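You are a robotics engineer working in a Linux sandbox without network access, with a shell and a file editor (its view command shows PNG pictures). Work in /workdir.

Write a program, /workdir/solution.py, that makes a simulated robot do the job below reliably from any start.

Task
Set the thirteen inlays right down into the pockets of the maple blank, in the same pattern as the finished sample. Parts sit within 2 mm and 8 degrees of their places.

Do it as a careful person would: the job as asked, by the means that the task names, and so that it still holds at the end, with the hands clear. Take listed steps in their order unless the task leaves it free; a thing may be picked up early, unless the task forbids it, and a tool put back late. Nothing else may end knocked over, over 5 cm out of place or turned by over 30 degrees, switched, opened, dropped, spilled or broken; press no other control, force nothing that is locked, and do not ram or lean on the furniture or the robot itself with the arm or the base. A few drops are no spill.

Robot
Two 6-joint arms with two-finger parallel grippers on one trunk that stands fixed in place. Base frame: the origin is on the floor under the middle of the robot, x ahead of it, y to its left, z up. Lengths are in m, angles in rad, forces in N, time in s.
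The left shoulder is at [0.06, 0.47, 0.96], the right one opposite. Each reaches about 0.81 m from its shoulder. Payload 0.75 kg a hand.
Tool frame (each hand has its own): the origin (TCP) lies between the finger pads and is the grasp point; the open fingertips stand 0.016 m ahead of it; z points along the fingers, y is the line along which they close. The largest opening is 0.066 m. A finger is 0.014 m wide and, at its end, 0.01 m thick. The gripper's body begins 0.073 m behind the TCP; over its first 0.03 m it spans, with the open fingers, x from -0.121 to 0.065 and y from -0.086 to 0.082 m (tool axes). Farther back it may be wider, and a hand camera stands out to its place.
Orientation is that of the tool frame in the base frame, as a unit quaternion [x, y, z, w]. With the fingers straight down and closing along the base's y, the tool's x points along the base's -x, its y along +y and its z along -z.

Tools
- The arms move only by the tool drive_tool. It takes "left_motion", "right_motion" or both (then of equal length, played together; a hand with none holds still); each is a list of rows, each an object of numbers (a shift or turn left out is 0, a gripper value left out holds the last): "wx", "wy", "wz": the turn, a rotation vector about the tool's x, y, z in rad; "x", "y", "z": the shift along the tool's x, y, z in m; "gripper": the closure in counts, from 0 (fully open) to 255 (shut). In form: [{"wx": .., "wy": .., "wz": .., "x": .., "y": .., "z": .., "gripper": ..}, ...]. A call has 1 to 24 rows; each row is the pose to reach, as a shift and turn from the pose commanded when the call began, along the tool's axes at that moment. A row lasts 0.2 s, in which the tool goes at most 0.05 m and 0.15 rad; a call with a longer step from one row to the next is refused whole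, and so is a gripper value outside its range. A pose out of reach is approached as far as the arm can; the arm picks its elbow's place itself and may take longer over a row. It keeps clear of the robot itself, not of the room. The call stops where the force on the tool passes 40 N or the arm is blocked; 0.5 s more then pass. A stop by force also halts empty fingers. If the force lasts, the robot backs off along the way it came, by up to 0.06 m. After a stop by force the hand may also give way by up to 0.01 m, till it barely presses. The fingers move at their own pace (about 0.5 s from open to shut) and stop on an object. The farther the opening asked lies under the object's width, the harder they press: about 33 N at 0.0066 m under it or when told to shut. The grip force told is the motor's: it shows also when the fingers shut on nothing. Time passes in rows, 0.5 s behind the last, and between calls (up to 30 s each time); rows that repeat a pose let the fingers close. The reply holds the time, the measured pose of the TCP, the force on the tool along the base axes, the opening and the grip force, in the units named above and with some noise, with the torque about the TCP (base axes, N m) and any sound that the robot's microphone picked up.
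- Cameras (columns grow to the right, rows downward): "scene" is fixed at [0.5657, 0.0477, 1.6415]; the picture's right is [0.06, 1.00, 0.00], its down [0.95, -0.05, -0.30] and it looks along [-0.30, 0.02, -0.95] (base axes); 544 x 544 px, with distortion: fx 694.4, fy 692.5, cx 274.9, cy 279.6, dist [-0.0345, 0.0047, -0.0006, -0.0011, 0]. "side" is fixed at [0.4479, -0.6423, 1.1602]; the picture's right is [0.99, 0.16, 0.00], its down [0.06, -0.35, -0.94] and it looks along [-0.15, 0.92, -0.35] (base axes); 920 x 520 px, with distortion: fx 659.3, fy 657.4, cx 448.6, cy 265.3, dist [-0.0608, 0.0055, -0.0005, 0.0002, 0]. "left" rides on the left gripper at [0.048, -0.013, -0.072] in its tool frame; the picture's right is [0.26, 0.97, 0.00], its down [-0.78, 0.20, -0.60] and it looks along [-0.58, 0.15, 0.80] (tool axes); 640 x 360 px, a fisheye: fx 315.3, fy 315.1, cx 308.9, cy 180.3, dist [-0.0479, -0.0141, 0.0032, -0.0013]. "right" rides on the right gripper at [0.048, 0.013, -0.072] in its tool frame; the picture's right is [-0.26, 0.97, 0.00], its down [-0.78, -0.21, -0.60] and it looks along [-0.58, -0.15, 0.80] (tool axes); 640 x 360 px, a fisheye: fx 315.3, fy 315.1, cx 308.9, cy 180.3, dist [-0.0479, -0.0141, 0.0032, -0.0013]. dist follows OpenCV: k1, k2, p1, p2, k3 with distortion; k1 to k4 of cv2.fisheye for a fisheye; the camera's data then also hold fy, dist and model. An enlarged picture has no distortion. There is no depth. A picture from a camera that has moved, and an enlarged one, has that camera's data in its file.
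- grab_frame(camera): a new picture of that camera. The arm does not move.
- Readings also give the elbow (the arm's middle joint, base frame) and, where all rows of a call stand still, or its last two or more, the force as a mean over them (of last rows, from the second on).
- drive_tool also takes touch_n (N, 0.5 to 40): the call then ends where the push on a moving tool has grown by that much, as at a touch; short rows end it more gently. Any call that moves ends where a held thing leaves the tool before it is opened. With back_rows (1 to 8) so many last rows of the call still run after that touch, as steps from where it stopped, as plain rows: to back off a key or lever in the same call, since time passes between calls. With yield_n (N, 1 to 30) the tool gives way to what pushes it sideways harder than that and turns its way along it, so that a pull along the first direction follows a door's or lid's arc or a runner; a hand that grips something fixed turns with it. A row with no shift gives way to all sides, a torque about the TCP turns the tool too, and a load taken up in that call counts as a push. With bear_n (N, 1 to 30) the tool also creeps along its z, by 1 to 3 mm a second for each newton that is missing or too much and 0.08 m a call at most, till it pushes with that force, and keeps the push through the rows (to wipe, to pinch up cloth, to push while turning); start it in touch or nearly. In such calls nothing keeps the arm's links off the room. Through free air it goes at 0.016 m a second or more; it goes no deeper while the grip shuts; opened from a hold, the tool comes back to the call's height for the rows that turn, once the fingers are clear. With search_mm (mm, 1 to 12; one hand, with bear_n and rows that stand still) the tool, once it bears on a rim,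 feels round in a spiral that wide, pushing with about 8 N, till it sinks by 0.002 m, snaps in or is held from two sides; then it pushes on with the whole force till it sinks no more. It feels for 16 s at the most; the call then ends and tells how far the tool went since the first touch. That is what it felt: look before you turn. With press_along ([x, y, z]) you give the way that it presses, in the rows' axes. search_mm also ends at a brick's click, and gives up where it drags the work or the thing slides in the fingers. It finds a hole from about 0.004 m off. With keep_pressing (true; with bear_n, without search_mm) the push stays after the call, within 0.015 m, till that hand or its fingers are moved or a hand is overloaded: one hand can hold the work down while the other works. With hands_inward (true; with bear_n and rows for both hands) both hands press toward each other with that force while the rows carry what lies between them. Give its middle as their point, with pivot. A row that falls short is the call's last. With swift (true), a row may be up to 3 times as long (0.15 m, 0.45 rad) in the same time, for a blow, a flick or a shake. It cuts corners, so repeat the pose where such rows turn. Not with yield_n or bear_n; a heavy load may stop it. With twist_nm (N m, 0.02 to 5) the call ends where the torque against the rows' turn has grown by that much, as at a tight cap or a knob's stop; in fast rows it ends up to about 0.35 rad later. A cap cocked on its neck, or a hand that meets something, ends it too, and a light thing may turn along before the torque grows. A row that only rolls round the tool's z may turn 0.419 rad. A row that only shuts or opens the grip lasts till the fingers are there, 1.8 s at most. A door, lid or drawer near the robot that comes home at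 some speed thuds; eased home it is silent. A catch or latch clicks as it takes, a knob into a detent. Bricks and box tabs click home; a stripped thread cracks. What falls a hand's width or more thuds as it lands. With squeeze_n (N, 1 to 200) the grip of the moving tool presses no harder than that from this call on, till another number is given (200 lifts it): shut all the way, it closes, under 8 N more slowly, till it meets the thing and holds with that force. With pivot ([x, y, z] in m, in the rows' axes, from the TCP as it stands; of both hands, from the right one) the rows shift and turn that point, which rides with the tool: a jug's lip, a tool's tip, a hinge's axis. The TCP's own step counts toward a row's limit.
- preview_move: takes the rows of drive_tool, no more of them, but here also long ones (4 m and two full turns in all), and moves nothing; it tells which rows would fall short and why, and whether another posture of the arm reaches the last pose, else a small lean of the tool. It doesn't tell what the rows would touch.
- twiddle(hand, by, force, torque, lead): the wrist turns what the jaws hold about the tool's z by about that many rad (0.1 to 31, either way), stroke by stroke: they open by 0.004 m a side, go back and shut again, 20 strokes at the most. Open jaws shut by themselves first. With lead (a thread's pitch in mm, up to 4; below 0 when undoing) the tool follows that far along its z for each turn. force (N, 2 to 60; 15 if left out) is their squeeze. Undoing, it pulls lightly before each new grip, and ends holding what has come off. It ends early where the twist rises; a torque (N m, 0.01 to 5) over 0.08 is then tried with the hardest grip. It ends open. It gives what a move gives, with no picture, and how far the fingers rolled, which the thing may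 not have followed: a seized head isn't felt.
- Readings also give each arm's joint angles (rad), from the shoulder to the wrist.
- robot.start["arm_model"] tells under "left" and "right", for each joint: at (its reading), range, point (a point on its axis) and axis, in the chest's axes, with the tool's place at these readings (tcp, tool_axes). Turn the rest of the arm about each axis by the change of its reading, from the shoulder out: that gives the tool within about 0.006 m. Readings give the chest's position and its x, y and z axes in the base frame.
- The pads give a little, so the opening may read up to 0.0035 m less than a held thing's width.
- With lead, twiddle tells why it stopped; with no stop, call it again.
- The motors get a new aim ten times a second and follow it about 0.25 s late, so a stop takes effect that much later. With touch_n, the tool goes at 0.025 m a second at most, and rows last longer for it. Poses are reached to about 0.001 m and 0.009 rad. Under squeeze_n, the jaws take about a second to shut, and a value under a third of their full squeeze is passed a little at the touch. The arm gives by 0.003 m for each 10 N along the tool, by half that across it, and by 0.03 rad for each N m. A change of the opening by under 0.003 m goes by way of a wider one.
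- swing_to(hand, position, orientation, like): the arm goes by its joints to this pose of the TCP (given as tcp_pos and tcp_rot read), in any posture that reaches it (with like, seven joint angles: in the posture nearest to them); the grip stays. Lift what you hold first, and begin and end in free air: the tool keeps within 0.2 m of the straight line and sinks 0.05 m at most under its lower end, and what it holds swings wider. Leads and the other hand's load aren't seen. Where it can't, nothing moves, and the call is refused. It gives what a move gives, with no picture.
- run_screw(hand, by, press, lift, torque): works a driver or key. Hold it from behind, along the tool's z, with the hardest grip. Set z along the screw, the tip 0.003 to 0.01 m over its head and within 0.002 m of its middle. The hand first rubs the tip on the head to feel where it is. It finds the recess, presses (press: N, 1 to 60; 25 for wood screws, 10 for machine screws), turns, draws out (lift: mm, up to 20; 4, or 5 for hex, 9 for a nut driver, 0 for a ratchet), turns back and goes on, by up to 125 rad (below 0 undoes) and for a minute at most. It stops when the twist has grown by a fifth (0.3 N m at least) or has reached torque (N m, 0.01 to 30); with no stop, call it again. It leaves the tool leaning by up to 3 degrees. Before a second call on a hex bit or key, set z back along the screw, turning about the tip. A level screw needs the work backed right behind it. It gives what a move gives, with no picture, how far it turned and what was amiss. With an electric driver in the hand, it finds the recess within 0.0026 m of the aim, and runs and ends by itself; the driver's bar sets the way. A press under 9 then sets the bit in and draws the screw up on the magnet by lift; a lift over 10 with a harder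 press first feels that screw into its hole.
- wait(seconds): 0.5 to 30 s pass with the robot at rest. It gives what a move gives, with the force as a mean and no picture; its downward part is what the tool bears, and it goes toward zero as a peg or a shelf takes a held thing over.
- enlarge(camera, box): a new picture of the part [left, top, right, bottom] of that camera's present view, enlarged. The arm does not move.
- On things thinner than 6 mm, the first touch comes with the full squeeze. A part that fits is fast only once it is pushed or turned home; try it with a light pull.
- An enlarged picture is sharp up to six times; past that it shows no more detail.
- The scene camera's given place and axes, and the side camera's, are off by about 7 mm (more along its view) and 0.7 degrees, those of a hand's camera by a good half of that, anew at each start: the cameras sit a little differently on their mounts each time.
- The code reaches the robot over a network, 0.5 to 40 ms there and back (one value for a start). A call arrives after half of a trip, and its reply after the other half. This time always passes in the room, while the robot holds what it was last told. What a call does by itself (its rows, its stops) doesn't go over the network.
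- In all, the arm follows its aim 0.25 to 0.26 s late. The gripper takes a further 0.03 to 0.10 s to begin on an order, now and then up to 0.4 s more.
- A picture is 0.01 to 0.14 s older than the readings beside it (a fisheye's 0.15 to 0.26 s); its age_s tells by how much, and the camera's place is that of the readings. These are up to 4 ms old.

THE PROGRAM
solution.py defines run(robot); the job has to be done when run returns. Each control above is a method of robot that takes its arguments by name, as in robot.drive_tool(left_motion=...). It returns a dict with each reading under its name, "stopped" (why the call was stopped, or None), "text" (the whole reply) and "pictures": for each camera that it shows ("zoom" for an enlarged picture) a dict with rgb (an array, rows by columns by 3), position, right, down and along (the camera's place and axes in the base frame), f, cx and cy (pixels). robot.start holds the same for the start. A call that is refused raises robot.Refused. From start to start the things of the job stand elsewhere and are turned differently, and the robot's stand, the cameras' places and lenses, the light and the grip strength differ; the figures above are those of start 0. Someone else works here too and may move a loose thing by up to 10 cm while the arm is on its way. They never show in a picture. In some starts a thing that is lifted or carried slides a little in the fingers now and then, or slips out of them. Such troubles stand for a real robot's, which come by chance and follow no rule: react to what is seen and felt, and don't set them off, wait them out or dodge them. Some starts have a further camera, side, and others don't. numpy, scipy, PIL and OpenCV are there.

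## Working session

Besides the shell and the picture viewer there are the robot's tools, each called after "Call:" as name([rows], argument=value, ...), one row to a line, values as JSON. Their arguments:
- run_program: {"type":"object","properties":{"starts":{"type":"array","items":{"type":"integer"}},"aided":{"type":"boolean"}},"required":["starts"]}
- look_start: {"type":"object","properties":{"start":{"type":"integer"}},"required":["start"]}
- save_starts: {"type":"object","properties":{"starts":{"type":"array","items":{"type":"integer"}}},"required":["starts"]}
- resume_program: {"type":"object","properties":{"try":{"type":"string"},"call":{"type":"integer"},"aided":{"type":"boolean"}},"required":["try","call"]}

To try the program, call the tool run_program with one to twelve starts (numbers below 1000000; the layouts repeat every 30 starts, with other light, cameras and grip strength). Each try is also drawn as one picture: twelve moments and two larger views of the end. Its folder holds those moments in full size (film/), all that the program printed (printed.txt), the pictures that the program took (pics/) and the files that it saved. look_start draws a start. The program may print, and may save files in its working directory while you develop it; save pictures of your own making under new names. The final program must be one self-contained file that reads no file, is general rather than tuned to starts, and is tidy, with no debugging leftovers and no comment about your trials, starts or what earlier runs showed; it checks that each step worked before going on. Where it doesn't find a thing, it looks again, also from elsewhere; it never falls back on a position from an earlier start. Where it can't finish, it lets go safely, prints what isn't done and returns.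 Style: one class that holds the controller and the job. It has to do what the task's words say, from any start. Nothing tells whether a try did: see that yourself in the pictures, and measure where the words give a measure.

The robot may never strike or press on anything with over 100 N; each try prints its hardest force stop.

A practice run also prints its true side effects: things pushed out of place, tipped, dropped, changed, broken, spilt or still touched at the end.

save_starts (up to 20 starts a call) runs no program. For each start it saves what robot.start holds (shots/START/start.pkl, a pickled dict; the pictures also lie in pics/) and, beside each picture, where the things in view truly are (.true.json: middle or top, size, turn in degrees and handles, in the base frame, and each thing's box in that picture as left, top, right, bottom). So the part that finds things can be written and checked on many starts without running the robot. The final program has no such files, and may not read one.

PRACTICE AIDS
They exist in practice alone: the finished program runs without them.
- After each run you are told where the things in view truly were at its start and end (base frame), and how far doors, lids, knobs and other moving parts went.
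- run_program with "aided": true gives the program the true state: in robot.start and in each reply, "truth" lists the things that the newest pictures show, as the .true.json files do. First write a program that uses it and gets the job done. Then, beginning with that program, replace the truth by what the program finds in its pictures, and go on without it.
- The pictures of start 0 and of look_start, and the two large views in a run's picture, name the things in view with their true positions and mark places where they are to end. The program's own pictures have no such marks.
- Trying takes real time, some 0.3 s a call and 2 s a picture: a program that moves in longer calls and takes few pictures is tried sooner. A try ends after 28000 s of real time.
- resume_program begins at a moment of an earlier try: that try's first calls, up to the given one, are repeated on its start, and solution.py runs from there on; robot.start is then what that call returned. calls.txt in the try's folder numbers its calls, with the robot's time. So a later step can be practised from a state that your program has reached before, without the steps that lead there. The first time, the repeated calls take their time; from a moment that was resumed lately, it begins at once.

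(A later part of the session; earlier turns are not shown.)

```bash
cd /workdir && sed -n 1,430p src/m_job.py
```

```text
# ---------------------------------------------------------------- the job

ZERO_SD = np.array([1.0, 0.3, 0.5, 2.2, 2.2, 2.0]) * DEG    # how far the joints' readings may be off
FLEX_SD = np.r_[np.full(3, 0.7 * MM), np.full(3, 0.4 * DEG)]  # what else is off, and changes with the posture
SQUEEZE, PAD_GIVE = 25, 1.1 * MM
MOST_FAILURES = 4
ORDER = ('bar', 'diamond', 'dot', 'lozenge', 'arrow')


class Mishap(Exception):
    """A step did not work out."""


class InlaySetter:
    """Controls both arms and sets the inlays.

    A Kalman filter holds the errors of both arms (joint zeros and flex) and the place of the blank; each picture
    of the blank from a hand's camera improves them.
    """

    def __init__(self, robot):
        self.robot = robot
        self.arms = {side: Record(side=side, zeros=slice(12 * k, 12 * k + 6), flex=slice(12 * k + 6, 12 * k + 12),
                                  joints=None, command=None, direction=np.zeros(6), doubt=5.0, parked=False, held=None,
                                  mount=CAMERA_MOUNTS[side], lens=robot.start['pictures'][side])
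                     for k, side in enumerate(SIDES)}
        self.state = np.zeros(27)
        self.variance = np.diag(np.r_[ZERO_SD, FLEX_SD, ZERO_SD, FLEX_SD, 0, 0, 0] ** 2)
        self.bench, self.board, self.sample, self.scene_fix = shift(0.55, 0, BLANK_HEIGHT), None, None, None
        self.colours = [None] * len(POCKETS)
        self.loose, self.duds, self.done = [], [], set()
        self.failures = np.zeros(len(POCKETS))
        self.take_readings(robot.start)

    # ------------------------------------------------------------ where things are

    def take_readings(self, reply):
        for side, arm in self.arms.items():
            joints = np.array(reply[side + '_joint angles'])[[0, 1, 3, 4, 5, 6]] * JOINT_SIGNS[side]
            if arm.joints is not None:
                kept = np.exp(-np.abs(joints - arm.joints).max() / 0.3)
                self.state[arm.flex] *= kept
                self.variance[arm.flex] *= kept
                self.variance[:, arm.flex] *= kept
                self.variance[arm.flex, arm.flex] += np.diag(FLEX_SD ** 2) * (1 - kept ** 2)
            arm.joints, arm.opening = joints, reply[side + '_opening']

    def hand(self, arm):
        """Where the hand truly is, as far as that is known."""
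        return moved(hand_at(arm.side, arm.joints + self.state[arm.zeros]), self.state[arm.flex])

    def posture(self, arm, hand):
        """The joint readings at which the hand truly has this pose."""
        return joints_for(arm.side, moved(hand, -self.state[arm.flex])) - self.state[arm.zeros]

    def effort(self, arm, hands):
        return strain(joints_for(arm.side, hands) - self.state[arm.zeros])

    @property
    def blank(self):
        return shift(self.state[24:26], BLANK_HEIGHT) @ about('z', self.state[26])

    def doubt_blank(self, place_sd, turn_sd):
        self.variance[24:, 24:] += np.diag([place_sd, place_sd, turn_sd]) ** 2

    def assume_blank(self, at):
        self.state[24:] = twist(at)[[0, 1, 5]]
        self.doubt_blank(15 * MM, 1.5 * DEG)

    def room(self, without=None):
        """Height maps of all that the hand has to keep clear of."""
        things = [box(rectangle(0.1, 0.7), shift(0.1, 0, 0), 0.845),
                  box(rectangle(0.2, 0.15), self.bench @ shift(0, 0.41, 0), 0.8),
                  box(rectangle(0.1, 0.3), self.bench @ shift(0.29, 0.3, 0), 0.95),
                  box(rectangle(27 * MM, 186 * MM), self.blank, TABLE + 10 * MM),
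                  box(rectangle(19 * MM, 186 * MM), self.blank, BLANK_HEIGHT)]
        if self.sample is not None:
            things.append(box(rectangle(24 * MM, 170 * MM), self.sample, SAMPLE_HEIGHT))
        if self.board is not None:
            things.append(box(BOARD_OUTLINE, self.board, BOARD_HEIGHT - 1 * MM))
        things += [carry(self.blank @ SEATS[k], SOLIDS[POCKETS[k][0]].corners) for k in self.done]
        things += [carry(inlay.pose, SOLIDS[inlay.shape].corners) for inlay in self.loose if inlay is not without]
        return height_maps(things)

    def floor_at(self, place):
        """The height of what a loose inlay at this place lies on."""
        if (np.abs(carry(inverse(self.blank), place)[:2]) < [20 * MM, 186 * MM]).all():
            return BLANK_HEIGHT
        if self.board is not None and (np.abs(carry(inverse(self.board), place)[:2]) < BOARD_OUTLINE.max(0)).all():
            return BOARD_HEIGHT
        return TABLE

    # ------------------------------------------------------------ moving

    def send(self, arm, commands, opening=None, **options):
        """Drives the arm through joint commands, in as many rows and calls as that needs."""
        rows = [arm.command]
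        for command in commands:
            step = gap(hand_at(arm.side, rows[-1]) @ TCP, hand_at(arm.side, command) @ TCP)
            count = 1 + int(max(np.linalg.norm(step[:3]) / 0.04, np.linalg.norm(step[3:]) / 0.125))
            rows += list(np.linspace(rows[-1], command, count + 1)[1:])
        grip = {} if opening is None else {'gripper': float(np.clip(255 * (1 - opening / WIDEST), 0, 255))}
        for first in range(1, len(rows), 24):
            batch, origin = rows[first:first + 24], inverse(hand_at(arm.side, arm.command) @ TCP)
            motion = [dict(zip(('x', 'y', 'z', 'wx', 'wy', 'wz'),
                               twist(origin @ hand_at(arm.side, row) @ TCP).tolist()), **grip) for row in batch]
            reply = self.robot.drive_tool(**{arm.side + '_motion': motion}, **options)
            self.take_readings(reply)
            arm.command = batch[-1]
            if reply['stopped']:
                arm.command, arm.doubt = arm.joints, 5.0
                raise Mishap(f"the {arm.side} arm stopped: {reply['stopped']}")

    def follow(self, arm, path, free=True, **options):
        """Leads the joints along a path, commanding them ahead by their sag and friction.

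        Rows are relative, so what the joints miss in free air is put down to the command that the next rows start from.
        """
        commands, last = [], arm.joints
        arm.doubt += 0.1 + 8 * np.abs(path[-1] - last).max()
        for joints in path:
            arm.direction = np.where(np.abs(joints - last) > 0.0007, np.sign(joints - last), arm.direction)
            commands.append(joints - SAG + arm.direction * STICTION)
            last = joints
        self.send(arm, commands, **options)
        if free:
            arm.doubt /= 1 + arm.doubt
            arm.command = arm.command + arm.doubt * (arm.joints - last)

    def line(self, arm, end, step=8 * MM):
        start = self.hand(arm)
        span = gap(start, end)
        count = 1 + int(max(np.linalg.norm(span[:3]) / step, np.linalg.norm(span[3:]) / (6 * step)))
        return [self.posture(arm, between(start, end, (k + 1) / count)) for k in range(count)]

    def run_up(self, arm, hand):
        """Postures that bring each joint to this pose from the same side every time, as on the way down."""
        joints, above = self.posture(arm, hand), self.posture(arm, backed_off(hand, 3 * MM))
        behind = above - 0.003 * np.sign(joints - above + 0.0003)
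        return [behind, behind, behind, joints, joints]

    def settle(self, arm, hand, across, height=np.inf):
        """Brings the hand to a pose nearby, several times if need be, till it is within these bounds of it."""
        for _ in range(5):
            miss = gap(hand, self.hand(arm))
            if np.linalg.norm(miss[:2]) < across and abs(miss[2]) < min(height, 2 * across) and np.abs(miss[3:]).max() < 1.2 * DEG:
                break
            self.follow(arm, self.line(arm, backed_off(hand, 3 * MM))[:-1] + self.run_up(arm, hand))

    def withdraw(self, arm, distance, **options):
        self.follow(arm, self.line(arm, backed_off(self.hand(arm), distance), 4 * MM), **options)

    def travel(self, arm, hand, **options):
        """Takes the hand to a pose, in a bow over whatever lies between; the other arm makes way first."""
        for other in self.arms.values():
            if other is not arm:
                self.park(other)
        arm.parked = False
        start, end = arm.joints, self.posture(arm, hand)
        a, b = hand_at(arm.side, start)[:3, 3], hand_at(arm.side, end)[:3, 3]
        count = 1 + int(max(np.linalg.norm(b - a) / 0.035, np.abs(end - start)[3:].sum() / 0.16))
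        top, maps = max(a[2], b[2], 0.83 * (count > 3)), self.room()
        points = np.vstack([BODY_POINTS, finger_points(max(arm.opening, options.get('opening') or 0))])
        if arm.held:
            points = np.vstack([points, carry(arm.held.at, SOLIDS[arm.held.shape].corners)])
        for _ in range(3):
            path = [joints_to(arm.side, start + (end - start) * share, np.r_[(a + (b - a) * share)[:2], top])
                    for share in np.arange(count + 1) / count]
            hands = np.array([hand_at(arm.side, joints + self.state[arm.zeros]) for joints in path])
            lack = intrusion(maps, hands, points).max() + (28 * MM if count > 3 else 8 * MM)
            if lack < 1 * MM:
                break
            top += lack
        self.follow(arm, path[:1] + path + self.run_up(arm, hand), **options)

    def park(self, arm):
        """Takes the arm up and back, out of the other arm's way and out of the scene camera's view."""
        if arm.parked:
            return
        hand = self.hand(arm)
        if hand[2, 3] < 0.9:
            self.follow(arm, [joints_to(arm.side, arm.joints, np.r_[hand[:2, 3], 0.93])] * 2)
        joints = joints_for(arm.side, leaning([0.25, 0.85 * SHOULDERS[arm.side][1], 1.0], 0, 0))
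        tool = hand_at(arm.side, joints) @ TCP
        self.take_readings(self.robot.swing_to(
            hand=arm.side, position=tool[:3, 3].tolist(),
            orientation=Rotation.from_matrix(tool[:3, :3]).as_quat().tolist(),
            like=np.insert(joints * JOINT_SIGNS[arm.side], 2, 0).tolist()))
        arm.command, arm.direction, arm.doubt, arm.parked = joints, np.zeros(6), 5.0, True

    def set_fingers(self, arm, opening, **options):
        self.send(arm, [arm.command], opening=opening, **options)

    def widest_opening(self, maps, hand, width, choices):
        """The widest of these openings beyond the width that brings the fingers no nearer to anything."""
        depths = [max(intrusion(maps, hand[None], finger_points(width + extra))[1, 0], 0) for extra in choices]
        return width + max(extra for extra, depth in zip(choices, depths) if depth < depths[0] + 0.5 * MM)

    # ------------------------------------------------------------ looking

    def look(self, arm, target, width):
        """An enlarged picture, by the hand's camera, of about this width round a point."""
        hand, lens = self.hand(arm), arm.lens
        seen = carry(inverse(hand @ arm.mount), target)
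        angle = np.arctan2(np.hypot(*seen[:2]), seen[2])
        middle = [lens['cx'], lens['cy']] + lens['f'] * angle * (1 + lens['dist'][0] * angle ** 2) * unit(seen[:2])
        size = np.array(lens['rgb'].shape[1::-1])
        half = int(np.clip(lens['f'] * np.arctan2(width / 2, np.linalg.norm(seen)), 54, size.min() / 2))
        middle = np.clip(middle, half, size - half).astype(int)
        reply = self.robot.enlarge(camera=arm.side, box=np.r_[middle - half, middle + half].tolist())
        picture = as_picture(reply['pictures']['zoom'])
        picture.at = hand @ arm.mount
        block(picture, fingers(hand, arm.held.width + 0.2 * MM if arm.held else arm.opening))
        return picture

    def view(self, target, distance, width, arms=None, heading=None, lean=10 * DEG):
        """Takes a hand's camera to where it sees a point past the fingers, and returns the arm and the picture."""
        maps, options = self.room(), []
        headings, leans = (grid.ravel() for grid in np.meshgrid(np.arange(-8, 9) * 15 * DEG, np.arange(-2, 8) * 7 * DEG))
        for arm in arms or self.arms.values():
            ahead = shift(-arm.mount[:3, 3] - distance * unit([-0.3, -arm.mount[1, 3] / 0.1, 1]))
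            hands = np.array([leaning(target, *angles) @ ahead for angles in zip(headings, leans)])
            costs = self.effort(arm, hands) + 2 * (leans - lean) ** 2 + 0.2 * arm.parked
            costs += 0.05 * headings ** 2 if heading is None else 0.5 * (1 - np.cos(headings - heading))
            depths = intrusion(maps, hands, np.vstack([BODY_POINTS, finger_points(40 * MM)]))[-1]
            costs += np.where(depths < -10 * MM, 0, np.inf)
            options.append((costs.min(), arm, hands[costs.argmin()]))
        cost, arm, hand = min(options, key=lambda option: option[0])
        if np.isinf(cost):
            if distance > 0.3:
                raise Mishap('no hand can look there')
            return self.view(target, distance + 0.025, width, arms, heading, lean)
        self.travel(arm, hand, opening=None if arm.held else 40 * MM)
        return arm, self.look(arm, target, width)

    def overview(self):
        """A picture of the bench by the scene camera, put together from enlargements."""
        for arm in self.arms.values():
            self.park(arm)
        whole, side, shots = as_picture(self.robot.start['pictures']['scene']), 190, []
        region = pixels(whole, box(rectangle(0.21, 0.28), self.bench @ shift(-0.01, 0, 0), TABLE)).astype(np.float32)
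        size = np.array(whole.rgb.shape[1::-1])
        low, high = np.clip(region.min(0), 0, size - side), np.clip(region.max(0), side, size) - side
        counts = 1 + np.ceil(np.maximum(high - low, 0) / (side - 6)).astype(int)
        for corner in itertools.product(*(np.linspace(*ends).astype(int) for ends in zip(low, high, counts))):
            tile = (rectangle(side / 2, side / 2) + corner + side / 2).astype(np.float32)
            if cv2.intersectConvexConvex(region, tile)[0] > 0:
                reply = self.robot.enlarge(camera='scene', box=np.r_[corner, np.add(corner, side)].tolist())
                shots.append(reply['pictures']['zoom'])
        picture = stitched(shots)
        if self.scene_fix is None:
            score, at = match_row(picture, contrast(picture, 25), self.blank, (0.03, 0.03), np.arange(-8, 9) * 0.3 * DEG)
            self.scene_fix = self.blank @ inverse(at) if score > 0.4 else None
        if self.scene_fix is not None:
            picture.at = self.scene_fix @ picture.at
        return picture

    def sweep(self, targets):
        """Pictures of the bench: first by the scene camera, then by the hands, from over each of these points."""
        yield self.overview()
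        for target in targets():
            yield self.view(target, 0.22, 0.3)[1]

    def find_own_fingertips(self, arm):
        """Measures where the hand's camera sits, from the outline of the open fingers."""
        given, edges = inverse(CAMERA_MOUNTS[arm.side]), finger_edges(arm.opening)
        picture = self.look(arm, carry(self.hand(arm), [0, 0, -0.01]), 0.12)
        guess = slide(picture, [shift(0, 0, z * MM) @ given for z in (0, -4, 4, -8, 8)], lambda _: edges, 14 * MM,
                      0.6 * MM)
        fit = fit_pose(picture, guess, lambda _: edges, spread(8 * MM, 0.1 * DEG), [2 * MM, 1 * MM, 0.5 * MM], given)
        if fit.support > 0.6:
            arm.mount = inverse(fit.at)
        return fit.support > 0.6

    def fit_blank(self, arm, picture, pocket, reach=4 * MM, guess=None):
        """Fits the blank round a pocket and learns from that; returns whether it was found."""
        near = shift(POCKETS[pocket][1][:3, 3])
        expected = inverse(picture.at) @ self.blank @ near
        start = expected if guess is None else inverse(picture.at) @ guess @ near
        eye, parts = carry(near, inverse(start)[:3, 3]), [BLANK_EDGES]
        for k, (shape, _) in enumerate(POCKETS):
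            edges = placed(visible_edges(SOLIDS[shape], carry(inverse(SEATS[k]), eye)), SEATS[k])
            edges.blur += 0.15 * MM
            parts.append(some(edges, edges.points[:, 2] > 0.5 * MM) if k in self.done else POCKET_EDGES[k])
        model = joined(parts)
        model = some(model, ~hidden(model.points, eye, [(SOLIDS[POCKETS[k][0]], SEATS[k]) for k in self.done], -0.4 * MM))
        model = placed(model, inverse(near))
        bodies = [(solid, inverse(picture.at) @ at) for solid, at in picture.bodies]

        def edges_for(at):
            return some(model, ~hidden(carry(at, model.points), np.zeros(3), bodies, 0.7 * MM))

        tries = [shift(unit(start[:3, 3]) * reach * share) @ start for share in (0, -0.5, 0.5, -1, 1)]
        fit = fit_pose(picture, slide(picture, tries, edges_for, reach, 0.6 * MM), edges_for, spread(reach, 6 * reach),
                       [0.6 * reach, 2 * MM, 1 * MM, 0.5 * MM], start)
        if fit.support < 0.5 or fit.count < 12:
            return False
        self.learn(arm, self.blank @ near, twist(inverse(expected) @ fit.at), fit.information)
        picture.at = self.hand(arm) @ arm.mount
        picture.bodies = [(solid, picture.at @ at) for solid, at in bodies]
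        return True

    def learn(self, arm, spot, surprise, information):
        """Updates the filter: a spot of the blank was seen off its expected pose by surprise, in its own axes."""
        hand, joint_rates = chain(arm.side, arm.joints + self.state[arm.zeros])
        lever, rates = np.eye(6), np.zeros((6, 27))
        lever[:3, 3:] = np.cross(np.eye(3), spot[:3, 3] - hand[:3, 3]).T
        rates[:, arm.zeros], rates[:, arm.flex] = -lever @ joint_rates, -lever
        rates[:, 24:] = np.c_[np.eye(6)[:, :2], np.r_[np.cross(UP, spot[:3, 3] - self.blank[:3, 3]), UP]]
        rates = np.kron(np.eye(2), spot[:3, :3].T) @ rates
        noise = np.linalg.inv(information + spread(0.05, 0.5)) + np.linalg.inv(spread(0.25 * MM, 0.2 * DEG))
        if surprise @ np.linalg.solve(rates @ self.variance @ rates.T + noise, surprise) > 25:
            self.doubt_blank(np.linalg.norm(surprise[:2]), abs(surprise[5]))
        gain = self.variance @ rates.T @ np.linalg.inv(rates @ self.variance @ rates.T + noise)
        self.state += gain @ surprise
        self.variance -= gain @ rates @ self.variance

    def sight_blank(self, arm, pocket, search, turn_range):
        """Looks for the blank from well above a pocket, and learns from it; returns whether it was found."""
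        _, picture = self.view(carry(self.blank, POCKETS[pocket][1][:3, 3]), 0.2, 0.3, [arm], heading=0)
        score, at = match_row(picture, contrast(picture, 25), self.blank, (search, search),
                              np.arange(-turn_range, turn_range, 0.7 * DEG))
        return score > 0.2 and self.fit_blank(arm, picture, pocket, 8 * MM, at)

    def find_blank(self):
        """Finds the blank anywhere on the bench, by the fixed cameras or else by the hands."""
        for arm in self.arms.values():
            self.park(arm)
        middle, turns = shift(0.55, 0, BLANK_HEIGHT), np.arange(-30, 31) * DEG
        for camera in ('scene', 'side', 'left', 'right'):
            if camera in SIDES:
                picture = self.view(carry(middle, [0, 0.2 * SHOULDERS[camera][1], 0]), 0.3, 0.6, [self.arms[camera]])[1]
            elif camera in self.robot.start['pictures']:
                picture = as_picture(self.robot.grab_frame(camera=camera)['pictures'][camera])
            else:
                continue
            size = 11 * MM * picture.f / np.linalg.norm(picture.at[:3, 3] - middle[:3, 3])
            score, at = match_row(picture, contrast(picture, size), middle, (0.2, 0.25), turns)
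            if score > 0.45:
                return self.assume_blank(at)
        raise Mishap('the blank is not in sight')

    def calibrate(self, arm):
        """Measures the arm's errors on the blank, from afar and then closely in several postures."""
        outer = len(POCKETS) - 2 if arm.side == 'left' else 1
        inner, inward = (outer + 6) // 2, -np.sign(SHOULDERS[arm.side][1])
        for place in ([0.4, -0.14 * inward, 0.93], [0.45, -0.1 * inward, 0.9], [0.36, -0.2 * inward, 0.96]):
            self.travel(arm, leaning(place, 0, 0.3), opening=WIDEST)
            if self.find_own_fingertips(arm):
                break
        if not any(self.sight_blank(arm, pocket, 0.05, 8 * DEG) for pocket in (inner, outer, 6)):
            raise Mishap(f'the {arm.side} hand does not see the blank')
        for pocket, heading, lean in ((inner, 0.7, 0.2), (outer, 1.7, 0), (outer, -0.6, 0.1), (inner, 0.4, 0.7)):
            _, picture = self.view(carry(self.blank, POCKETS[pocket][1][:3, 3]), 0.135, 0.13, [arm], heading * inward, lean)
            self.fit_blank(arm, picture, pocket, 12 * MM)

    def read_sample(self, picture):
        """Reads the colours of those inlays of the sample that the picture shows."""
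        tints = np.array([paint(picture, colour, 0.8) for colour in COLOURS])
        frame, search, turns = shift(0.11, 0, SAMPLE_HEIGHT - BLANK_HEIGHT) @ self.blank, (0.06, 0.12), np.arange(-25, 26)
        if self.sample is not None:
            frame, search, turns = self.sample, (0.015, 0.015), np.arange(-3, 4)
        score, at = match_row(picture, (1 - 2 * tints.max(0)) * picture.free, frame, search, turns * DEG)
        if score < 0.25:
            return
        self.sample = at
        for k, (_, pocket) in enumerate(POCKETS):
            spots = pixels(picture, carry(at @ pocket, np.c_[ring(1.5 * MM, 8), np.zeros(8)]))
            if inside(picture, spots).all() and sample(picture.free.astype(np.float32), spots).min() > 0.9:
                shares = np.array([sample(tint, spots).mean() for tint in tints])
                if shares.max() > 0.7 and shares.sum() - shares.max() < 0.3:
                    self.colours[k] = COLOURS[shares.argmax()]

    def learn_pattern(self):
        def targets():
            for k in (3, 9, 1, 11, 6, 0, 12, 4, 8):
                if None in self.colours[max(k - 2, 0):k + 3]:
                    guess = shift(0.11, 0, 0.02) @ self.blank if self.sample is None else self.sample
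                    yield carry(guess, POCKETS[k][1][:3, 3])

        pictures = []
        for picture in self.sweep(targets):
            self.read_sample(picture)
            pictures.append(picture)
            if None not in self.colours:
                return pictures[0]
        raise Mishap('the pattern of the sample cannot be read')

    def kind(self, pocket):
        return self.colours[pocket], POCKETS[pocket][0]

    def find_board(self, picture):
        """Finds the felt board as the place where its outline holds the most white."""
        lab, frame = picture.lab, shift(-0.1, 0, BOARD_HEIGHT - BLANK_HEIGHT) @ self.bench
        white = ((np.hypot(lab[..., 1], lab[..., 2]) < 14) & (lab[..., 0] > 0.75 * np.percentile(lab[..., 0], 97)))
        template = np.pad(np.ones((38, 177), np.float32), 4, constant_values=-2)
        score, at = match_row(picture, white.astype(np.float32), frame, (0.12, 0.12), np.arange(-30, 31) * DEG,
                              template=template)
        if score > 0.4:
            self.board = at

    def ground(self, picture, pixel):
        """Where the middle of a loose inlay seen at this pixel would be (None if none can be there), and whether
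        it is even there."""
        def over(frame, height, half):
            return (np.abs(carry(inverse(frame), on_plane(picture, pixel, height))[:2]) < half).all()

        if self.sample is not None and any(over(self.sample, SAMPLE_HEIGHT - k * 10 * MM, (0.022, 0.17)) for k in range(4)):
            return None, False
        if over(self.blank, BLANK_HEIGHT + THICKNESS / 2, (21 * MM, 160 * MM)):
            place = on_plane(picture, pixel, BLANK_HEIGHT + THICKNESS / 2)
            taken = any(np.linalg.norm(place - carry(self.blank, SEATS[k][:3, 3])) < 12 * MM for k in self.done)
            return None if taken else place, False
        if any(over(self.blank, height, (half * MM, 187 * MM)) for height, half in ((0.788, 19), (0.77, 19), (0.748, 27))):
            return None, False
        place = on_plane(picture, pixel, BOARD_HEIGHT + THICKNESS / 2)
        if self.floor_at(place) != BOARD_HEIGHT:
            place = on_plane(picture, pixel, TABLE + THICKNESS / 2)
        even = all(self.floor_at(place + np.r_[step, 0]) == self.floor_at(place) for step in ring(19 * MM, 12))
        x, y, _ = carry(inverse(self.bench), place)
        return place if -0.215 < x < 0.2 and -0.27 < y < 0.26 else None, even and self.board is not None

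    def rest_on_floor(self, inlay, eye):
        """Slides a found inlay along the line of sight till it touches what it lies on."""
        solid, ray = SOLIDS[inlay.shape], inlay.pose[:3, 3] - eye
        corners = carry(inlay.pose, solid.corners)
        floor = self.floor_at(inlay.pose[:3, 3] if inlay.resting else corners[corners[:, 2].argmin()])
        if not inlay.resting:
            floor = TABLE if floor == BOARD_HEIGHT else floor - 2 * MM * (floor == BLANK_HEIGHT)
        inlay.pose = shift(ray * (floor - lowest(inlay.shape, inlay.pose)) / ray[2]) @ inlay.pose
```

```bash
cd /workdir && sed -n 431,900p src/m_job.py
```

```text
        height_sd, tilt_sd = (0.7 * MM, 0.5 * DEG) if inlay.resting else (2 * MM, 5 * DEG)
        inlay.variance = in_frame(scatter([3 * MM, 3 * MM, height_sd], [tilt_sd, tilt_sd, 4 * DEG]), inlay.pose[:3, :3])

    def note_inlays(self, picture, near=None, radius=np.inf):
        """Finds the loose inlays in a picture, or those near a point, and brings the list of them up to date."""
        def ground(pixel):
            place, even = self.ground(picture, pixel)
            far = place is not None and near is not None and np.linalg.norm((place - near)[:2]) > radius
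            return None if far else place, even

        found = find_inlays(picture, sorted({self.kind(k) for k in range(len(POCKETS))}), ground)
        for inlay in found:
            self.rest_on_floor(inlay, picture.at[:3, 3])
        self.loose = found + [old for old in self.loose if all(apart(old, new) > 12 * MM for new in found)]
        return found

    def forget(self, inlay):
        self.loose = [other for other in self.loose if other is not inlay]

    def candidates(self, pocket):
        """The loose inlays for this pocket and for the others of its kind, and those pockets, from right to left."""
        pockets = [k for k in range(len(POCKETS)) if k not in self.done and self.kind(k) == self.kind(pocket)]
        inlays = sorted((inlay for inlay in self.loose if (inlay.colour, inlay.shape) == self.kind(pocket)),
                        key=lambda inlay: 0.2 * sum(apart(inlay, dud) < 10 * MM for dud in self.duds) - inlay.support)
        return sorted(inlays[:len(pockets)], key=lambda inlay: inlay.pose[1, 3]), pockets

    def survey(self, first=None, thorough=False):
        """Lists the loose inlays anew; if thorough, it goes on with the hands till there is one for each pocket."""
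        def targets():
            for y, xs in ((0.15, (-0.15, -0.06, 0.04)), (0, (0.04, -0.06, -0.15)), (-0.15, (-0.15, -0.06, 0.04))):
                yield from (carry(self.bench, [x, y, TABLE - BLANK_HEIGHT]) for x in xs)

        self.loose = []
        for count, picture in enumerate([first] if first else self.sweep(targets)):
            if count == 0:
                self.find_board(picture)
            self.note_inlays(picture)
            lists = [self.candidates(k) for k in range(len(POCKETS)) if k not in self.done]
            if not thorough or all(len(inlays) == len(pockets) for inlays, pockets in lists):
                break

    # ------------------------------------------------------------ planning

    def rate(self, maps, arm, hands, widths, extra, ceilings=np.inf):
        """A cost for each hand pose, with the fingers opening by extra from a width; infinite from its ceiling on."""
        tilts, eye = slant(hands), hands[:, 2, :3] @ unit(arm.mount[:3, 3])
        costs = 0.7 * tilts ** 2 + 3 * hands[:, 2, 1] ** 2 + 2 * np.maximum(0.6 - eye, 0) ** 2
        costs[(tilts > 64 * DEG) | (costs >= ceilings)] = np.inf
        if np.isfinite(costs).any():
            costs[np.isfinite(costs)] += self.effort(arm, hands[np.isfinite(costs)])
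        costs[costs >= ceilings] = np.inf
        for width in np.unique(widths[np.isfinite(costs)]):
            chosen = np.flatnonzero(np.isfinite(costs) & (widths == width))
            for part in np.array_split(chosen, 1 + len(chosen) // 200):
                costs[part] += crowding(maps, hands[part], width, width + extra)
        return costs

    def deliveries(self, maps, arm, shape, grasps, goals, known=None):
        """For each grasp, the cheapest way to one of the goals, or the known one: its cost and the inlay's pose."""
        count = len(grasps.hands)
        best = known or Record(costs=np.full(count, np.inf), poses=np.zeros((count, 4, 4)), goals=np.full(count, None))
        spins, ks = (grid.ravel() for grid in np.meshgrid(range(len(SYMMETRIES[shape])), range(count), indexing='ij'))
        for goal in sorted((goal for goal in goals if np.isfinite(goal.cost)), key=lambda goal: goal.cost):
            upright = goal.at @ SYMMETRIES[shape][spins]
            for tip in goal.tips:
                poses = tipped(shape, upright, (upright @ grasps.hands[ks])[:, :3, 1], tip) if tip else upright
                toll = goal.cost + 4 * tip ** 2
                costs = toll + self.rate(maps, arm, shift(0, 0, 1 * MM) @ poses @ grasps.hands[ks], grasps.widths[ks],
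                                         2.5 * MM, best.costs[ks] - toll)
                rows = costs.reshape(-1, count).argmin(0) * count + np.arange(count)
                better = costs[rows] < best.costs
                best.costs[better], best.poses[better], best.goals[better] = costs[rows][better], poses[rows][better], goal
        return best

    def best_pick(self, maps, shape, at, onward):
        """The cheapest way to take up an inlay that lies so, given each arm's deliveries."""
        grasps, best = GRASPS[shape], Record(cost=np.inf)
        for side, ways in onward.items():
            arm, tolls = self.arms[side], ways.costs + grasps.costs + 0.1 * self.arms[side].parked
            spins, ks = (grid.ravel() for grid in np.meshgrid(range(len(SYMMETRIES[shape])), np.flatnonzero(tolls < best.cost)))
            for roll in np.array([0, 12, -12, 22, -22]) * DEG if len(ks) else ():
                hands, extra = at @ SYMMETRIES[shape][spins] @ grasps.hands[ks] @ about('x', roll), 18 * roll ** 2
                costs = tolls[ks] + extra + self.rate(maps, arm, hands, grasps.widths[ks], 8 * MM, best.cost - tolls[ks] - extra)
                row = costs.argmin()
                if costs[row] < best.cost:
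                    k = ks[row]
                    best = Record(cost=costs[row], arm=arm, hand=hands[row], spin=SYMMETRIES[shape][spins[row]],
                                  grasp=grasps.hands[k], width=grasps.widths[k], goal=ways.goals[k], end=ways.poses[k].copy())
        return best

    def resting_places(self, maps, shape, lying=None):
        """Goals where an inlay can be set down with room round it: flat, or lying as in that pose."""
        x, y = np.meshgrid(np.arange(-0.17, -0.05, 0.005), np.arange(-0.2, 0.2, 0.005))
        places = carry(self.bench, np.c_[x.ravel(), y.ravel(), np.zeros(x.size)])
        cells = tuple(np.round((places[:, :2] - MAP_CORNER) / MM).astype(int).T)
        board, table = (ndimage.distance_transform_edt(np.abs(maps[0] - level) < 0.1 * MM)[cells] * MM
                        for level in (BOARD_HEIGHT - 1 * MM, TABLE))
        merits = np.minimum(np.maximum(board, table), 30 * MM) - 6 * MM * (table > 0) - 0.06 * np.abs(places[:, 1])
        spots = []
        for k in np.argsort(-merits)[:400]:
            if len(spots) < 3 and all(np.linalg.norm((places[k] - spot)[:2]) > 0.05 for spot in spots):
                spots.append(places[k])
        if lying is None:
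            most = min(TOPPLING[shape] - 14 * DEG, 28 * DEG)
            attitude, yaws, tips = pose(), np.arange(0, 360 / len(SPINS[shape]), 20), most * np.array([0, 0.5, -0.5, 1, -1])
        else:
            attitude, yaws, tips = pose(lying[:3, :3]), np.arange(0, 360, 30), [0]
        return [Record(at=laid(shape, shift(spot) @ about('z', yaw * DEG) @ attitude, self.floor_at(spot)), tips=tips,
                       cost=0.0, pocket=None) for spot in spots for yaw in yaws]

    def seat_goal(self, pocket):
        return Record(at=self.blank @ SEATS[pocket], tips=[0], cost=0.0, pocket=pocket)

    def plan(self, inlay, pocket):
        """How to take an inlay up, and where to: to its pocket, or first to a place where it can be taken anew."""
        shape, maps, goals, onward = inlay.shape, self.room(inlay), [self.seat_goal(pocket)], {}
        on_side = inlay.resting and abs(inlay.pose[2, 2]) < 0.5
        for enough, lying in ((2.5, None), (7 if on_side else np.inf, inlay.pose), (np.inf, None)):
            onward = {side: self.deliveries(maps, arm, shape, GRASPS[shape], goals, onward.get(side))
                      for side, arm in self.arms.items()}
            best = self.best_pick(maps, shape, inlay.pose, onward)
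            if best.cost <= enough:
                return best
            goals = self.resting_places(maps, shape, lying)
            for goal in goals:
                goal.cost = 1.2 + self.best_pick(maps, shape, goal.at, onward).cost

    def next_task(self):
        """A pocket, an inlay for it and a plan: narrow shapes first, but awkward inlays only when there is more room."""
        tasks = []
        for pocket in sorted(self.open_pockets(), key=lambda k: (self.failures[k], ORDER.index(POCKETS[k][0]))):
            inlays, pockets = self.candidates(pocket)
            if len(inlays) == len(pockets):
                inlays = [inlays[pockets.index(pocket)]]
            if inlays:
                inlay = min(inlays, key=lambda inlay: abs(inlay.pose[1, 3] - self.seat_goal(pocket).at[1, 3]))
                plan = self.plan(inlay, pocket)
                tasks.append((plan.cost + self.failures[pocket], pocket, inlay, plan))
                if plan.cost < 5:
                    break
        tasks = [task for task in tasks if np.isfinite(task[0])]
        return min(tasks, key=lambda task: task[0])[1:] if tasks else None

    def open_pockets(self):
        return [k for k in range(len(POCKETS)) if k not in self.done and self.failures[k] < MOST_FAILURES]

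    # ------------------------------------------------------------ handling an inlay

    def inspect(self, inlay, plan, attempt):
        """Looks closely at a loose inlay, from several sides till two sightings agree, and returns it as found anew."""
        heading, sightings = np.arctan2(-plan.hand[1, 0], -plan.hand[0, 0]), [inlay]
        for count, swing in enumerate(np.roll([0, 0.8, -0.8, 1.5, -1.5], -int(attempt))[:4]):
            place = sightings[-1].pose[:3, 3]
            _, picture = self.view(place, 0.135, 0.1, [plan.arm], heading + swing)
            found = [other for other in self.note_inlays(picture, place, 0.035)
                     if (other.colour, other.shape) == (inlay.colour, inlay.shape)]
            if found:
                sightings.append(min(found, key=lambda other: apart(other, inlay) - 0.05 * other.support))
                if any(unlike(inlay.shape, old.pose, sightings[-1].pose) < 12 * DEG for old in sightings[:-1]):
                    sightings[1:] = sightings[-1:]
                    break
            elif count and len(sightings) == 1:
                self.duds.append(inlay)
                raise Mishap(f'the {inlay.colour} {inlay.shape} is not where it was seen')
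        best = max(sightings[1:], key=lambda other: other.merit / other.count)
        self.loose = [best] + [other for other in self.loose if other is not inlay and apart(other, best) > 12 * MM]
        return best

    def track(self, arm, inlay, reach):
        """Looks at the inlay that the hand is about to take, and corrects its pose."""
        picture = self.look(arm, inlay.pose[:3, 3], 0.06)
        slack = in_frame(scatter([0.4 * reach, 0.4 * reach, 0], [0, 0, 1.5 * DEG]), inlay.pose[:3, :3])
        fit = refit_inlay(picture, inlay, inlay.pose, inlay.variance + slack, reach)
        if fit.support < 0.5:
            raise Mishap(f'the {inlay.colour} {inlay.shape} is not under the hand')
        inlay.pose, inlay.variance = fit.pose, fit.variance

    def pick(self, inlay, plan):
        """Comes down over an inlay by sight, grips it and lifts it."""
        arm, relative = plan.arm, inverse(inlay.pose) @ plan.hand
        opening = self.widest_opening(self.room(inlay), plan.hand, plan.width, np.array([8, 11, 14]) * MM)
        self.travel(arm, backed_off(plan.hand, 16 * MM), opening=opening)
        self.track(arm, inlay, 6 * MM)
        self.settle(arm, backed_off(inlay.pose @ relative, 9 * MM), 2 * MM)
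        for _ in range(3):
            self.settle(arm, inlay.pose @ relative, 1.6 * MM, 0.8 * MM)
            self.track(arm, inlay, 3 * MM)
            miss = gap(inlay.pose @ relative, self.hand(arm))
            if np.linalg.norm(miss[:2]) < 2.2 * MM and abs(miss[2]) < 1.2 * MM:
                break
        self.set_fingers(arm, 0, squeeze_n=SQUEEZE)
        if abs(arm.opening + PAD_GIVE - plan.width) > 2.2 * MM:
            self.duds.append(inlay)
            self.set_fingers(arm, max(opening, arm.opening + 6 * MM))
            raise Mishap(f'the fingers did not close on the {inlay.colour} {inlay.shape} as they should')
        in_pads = twist(inverse(self.hand(arm)) @ inlay.pose @ plan.spin @ plan.grasp) * [1, 0, 1, 0, 1, 0]
        at = untwist(in_pads) @ inverse(plan.grasp)
        arm.held = Record(colour=inlay.colour, shape=inlay.shape, width=plan.width, at=at, gripped=at)
        self.forget(inlay)
        self.withdraw(arm, 12 * MM)

    def refit_held(self, arm, picture):
        """Measures how the inlay sits in the fingers, where it may have slid or turned; returns whether it is seen."""
        held, hand = arm.held, self.hand(arm)
        variance = in_frame(scatter([1 * MM, 0.2 * MM, 1 * MM], [0.7 * DEG, 1.5 * DEG, 1.5 * DEG]), held.gripped[:3, :3])

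        def worth(fit):
            return fit.merit - 0.9 * fit.count * np.linalg.norm(gap(hand @ held.gripped, fit.pose)[3:])

        fit = refit_inlay(picture, held, hand @ held.gripped, variance, 0)
        if fit.support < 0.7 or np.linalg.norm(gap(hand @ held.gripped, fit.pose)[:3]) > 1.2 * MM:
            sight = unit((held.at[:3, 3] - arm.mount[:3, 3]) * [1, 0, 1])
            guesses = [hand @ moved(held.gripped, np.r_[sight * ahead * MM, 0, angle * DEG, 0])
                       for ahead in (0, 4, -4) for angle in (0, 10, -10, 22, -22)]
            slid = max((refit_inlay(picture, held, guess, 9 * variance, 7 * MM) for guess in guesses),
                       key=worth)
            if worth(slid) > worth(fit) + 0.1 * fit.count and slid.support > 0.6:
                fit, held.gripped = slid, inverse(hand) @ slid.pose
        if fit.support > 0.45:
            held.at = inverse(hand) @ fit.pose
        return fit.support > 0.45

    def best_delivery(self, arm, goals):
        """The cheapest way to bring the inlay, as it sits in the fingers now, to one of the goals."""
        held = arm.held
        grasp = Record(hands=inverse(held.at)[None], widths=np.array([held.width]))
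        ways = self.deliveries(self.room(), arm, held.shape, grasp, goals)
        return Record(cost=ways.costs[0], end=ways.poses[0], goal=ways.goals[0])

    def let_go(self, arm):
        """Opens the fingers as far as there is room, and lifts the hand off."""
        opening = self.widest_opening(self.room(), self.hand(arm), arm.held.width, np.array([2.5, 4, 6, 8]) * MM)
        arm.held = None
        self.set_fingers(arm, opening)
        self.withdraw(arm, 14 * MM)

    def set_down(self, arm, end=None):
        """Sets the held inlay down in that pose, or else wherever that is easy."""
        held = arm.held
        if end is None:
            way = self.best_delivery(arm, self.resting_places(self.room(), held.shape))
            end = way.end
            if np.isinf(way.cost):
                spot = self.resting_places(self.room(), held.shape)[0].at[:3, 3]
                end = leaning(spot, -np.arctan2(SHOULDERS[arm.side][1], spot[0]), 0.3) @ held.at
                end = laid(held.shape, end, self.floor_at(spot) + 3 * MM)
        floor, hand = lowest(held.shape, end), end @ inverse(held.at)
        self.travel(arm, shift(0, 0, 18 * MM) @ hand)
        self.refit_held(arm, self.look(arm, carry(self.hand(arm), held.at[:3, 3]), 0.06))
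        hand = laid(held.shape, hand @ held.at, floor) @ inverse(held.at)
        self.settle(arm, shift(0, 0, 4 * MM) @ hand, 2 * MM)
        self.follow(arm, self.line(arm, shift(0, 0, -1 * MM) @ hand, 2 * MM), free=False)
        self.let_go(arm)
        self.loose.append(Record(colour=held.colour, shape=held.shape, pose=end, support=1.0, resting=False))
        return self.loose[-1]

    def off_seat(self, arm, pocket):
        return carry(self.hand(arm), arm.held.at[:3, 3]) - carry(self.blank, SEATS[pocket][:3, 3])

    def sight_pocket(self, arm, pocket, reach, clear=True):
        """Measures the blank and, if it is clear of that, the held inlay; returns how far it is from its seat."""
        held = arm.held
        picture = self.look(arm, carry(self.hand(arm), held.at[:3, 3]) - self.off_seat(arm, pocket) / 2, 0.115)
        if clear and not self.refit_held(arm, picture):
            raise Mishap(f'the {held.colour} {held.shape} is not seen in the fingers')
        block(picture, [(SOLIDS[held.shape], self.hand(arm) @ held.at)])
        if not any(self.fit_blank(arm, picture, pocket, span) for span in (reach, 3 * reach)):
            raise Mishap('the blank is not where it was')
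        return self.off_seat(arm, pocket)

    def feel_in(self, arm, width):
        """Lowers the held inlay and feels round for the pocket; then takes the strain off the arm."""
        down = -hand_at(arm.side, arm.command)[2, :3]
        self.take_readings(self.robot.drive_tool(**{arm.side + '_motion': [{}] * 4}, bear_n=4, search_mm=width,
                                                 press_along=down.tolist()))
        arm.command, arm.doubt = arm.joints, 5.0
        self.doubt_blank(1.5 * MM, 0.5 * DEG)
        if arm.opening < arm.held.width - 4 * MM:
            raise Mishap(f'the {arm.held.colour} {arm.held.shape} left the fingers')

    def insert(self, arm, pocket, end):
        """Brings the held inlay into its pocket and lets it go there."""
        held = arm.held
        self.travel(arm, shift(0, 0, POCKET_DEPTH + 14 * MM) @ end @ inverse(held.at))
        for width in (4, 5, 6, 8):
            self.sight_pocket(arm, pocket, 5 * MM)
            way = self.best_delivery(arm, [self.seat_goal(pocket)])
            if way.cost > 9:
                raise Mishap(f'the {held.colour} {held.shape} sits badly in the fingers')
            spin = inverse(way.goal.at) @ way.end
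            if np.linalg.norm(gap(self.hand(arm) @ held.at, way.end)[3:]) > 0.3:
                self.travel(arm, shift(0, 0, POCKET_DEPTH + 14 * MM) @ way.end @ inverse(held.at))
            for _ in range(3):
                hover = shift(0, 0, POCKET_DEPTH + 3 * MM) @ self.blank @ SEATS[pocket] @ spin @ inverse(held.at)
                self.settle(arm, hover, 1.0 * MM, 1.5 * MM)
                if np.linalg.norm(self.sight_pocket(arm, pocket, 3 * MM)[:2]) < 1.5 * MM:
                    break
            self.follow(arm, self.line(arm, shift(0, 0, -POCKET_DEPTH - 5 * MM) @ hover, 2 * MM), free=False)
            if self.off_seat(arm, pocket)[2] > 2 * MM:
                self.feel_in(arm, width)
            self.send(arm, [self.posture(arm, shift(0, 0, -2 * MM) @ self.hand(arm)) - SAG] * 2)
            arm.direction = np.zeros(6)
            off = self.sight_pocket(arm, pocket, 4 * MM, clear=False)
            if off[2] < 2.6 * MM and np.linalg.norm(off[:2]) < 2.5 * MM:
                return self.let_go(arm)
            self.withdraw(arm, 14 * MM)
        raise Mishap(f'the {held.colour} {held.shape} does not go into its pocket')

    def sits(self, picture, pocket):
        """Whether a picture, in which the blank has been fitted, shows the right inlay right down in a pocket."""
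        seat, (colour, shape), bodies = self.blank @ SEATS[pocket], self.kind(pocket), picture.bodies
        picture.bodies = [(solid, at) for solid, at in bodies if np.linalg.norm(at[:3, 3] - seat[:3, 3]) > 5 * MM]
        picture.bodies += [(SOLIDS[POCKETS[k][0]], self.blank @ SEATS[k]) for k in self.done - {pocket}]
        fit = refit_inlay(picture, Record(colour=colour, shape=shape), seat,
                          scatter([0.3 * MM, 0.3 * MM, 3 * MM], [3 * DEG, 3 * DEG, 2 * DEG]), 3 * MM, BLANK_HEIGHT + 1 * MM)
        picture.bodies, off = bodies, gap(seat, fit.pose)
        return (fit.support > 0.5 and fit.coloured > 0.5 and np.linalg.norm(off[:2]) < 1 * MM and abs(off[2]) < 1.4 * MM
                and np.linalg.norm(off[3:]) < 6 * DEG)

    def check_pocket(self, arm, pocket, heading=None):
        """Looks at a pocket, from where the hand is or else from that heading; returns whether its inlay sits."""
        seat = self.blank @ SEATS[pocket]
        if heading is None:
            self.withdraw(arm, 12 * MM, opening=40 * MM)
            picture = self.look(arm, seat[:3, 3], 0.11)
        else:
            arm, picture = self.view(seat[:3, 3], 0.135, 0.11, heading=heading, lean=25 * DEG)
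        block(picture, [(SOLIDS[POCKETS[pocket][0]], seat)])
        if not any(self.fit_blank(arm, picture, pocket, reach) for reach in (4 * MM, 12 * MM)):
            raise Mishap('the blank is not where it was')
        return self.sits(picture, pocket)

    def fill(self, pocket, inlay, plan):
        """Takes an inlay to its pocket, by way of a resting place where it has to be gripped anew."""
        for _ in range(4):
            inlay = self.inspect(inlay, plan, self.failures[pocket])
            plan = self.plan(inlay, pocket)
            if np.isinf(plan.cost):
                raise Mishap(f'the {inlay.colour} {inlay.shape} cannot be reached')
            self.pick(inlay, plan)
            if plan.goal.pocket is None:
                inlay = self.set_down(plan.arm, plan.end)
                continue
            self.insert(plan.arm, pocket, plan.end)
            if self.check_pocket(plan.arm, pocket) or self.check_pocket(plan.arm, pocket, heading=0):
                return self.done.add(pocket)
            raise Mishap(f'the {inlay.colour} {inlay.shape} does not sit in its pocket')
        raise Mishap(f'the {inlay.colour} {inlay.shape} cannot be turned the right way')

    def recover(self):
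        """Frees the hands, and looks anew at what lies where."""
        for arm in self.arms.values():
            if arm.held and arm.opening < arm.held.width - 4 * MM:
                arm.held = None
            if not arm.parked:
                self.withdraw(arm, 20 * MM)
            if arm.held:
                self.set_down(arm)
        self.survey()

    # ------------------------------------------------------------ the whole job

    def prepare(self):
        self.find_blank()
        self.bench = self.blank
        for arm in self.arms.values():
            self.calibrate(arm)
        self.bench = self.blank
        self.survey(self.learn_pattern())

    def note(self, trouble):
        print(f'Trying again: {trouble}.')

    def work(self):
        while self.open_pockets():
            task = self.next_task()
            if task is None:
                self.survey(thorough=True)
                task = self.next_task()
            if task is None:
                self.failures[self.open_pockets()] += 3
                continue
            try:
                self.fill(*task)
            except Mishap as trouble:
                self.note(trouble)
                self.failures[task[0]] += 1
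                for _ in range(3):
                    try:
                        self.recover()
                        break
                    except Mishap as trouble:
                        self.note(trouble)

    def run(self):
        self.prepare()
        self.work()
        for arm in self.arms.values():
            self.park(arm)
        print(f'{len(self.done)} inlays are set.')


def run(robot):
    InlaySetter(robot).run()
```

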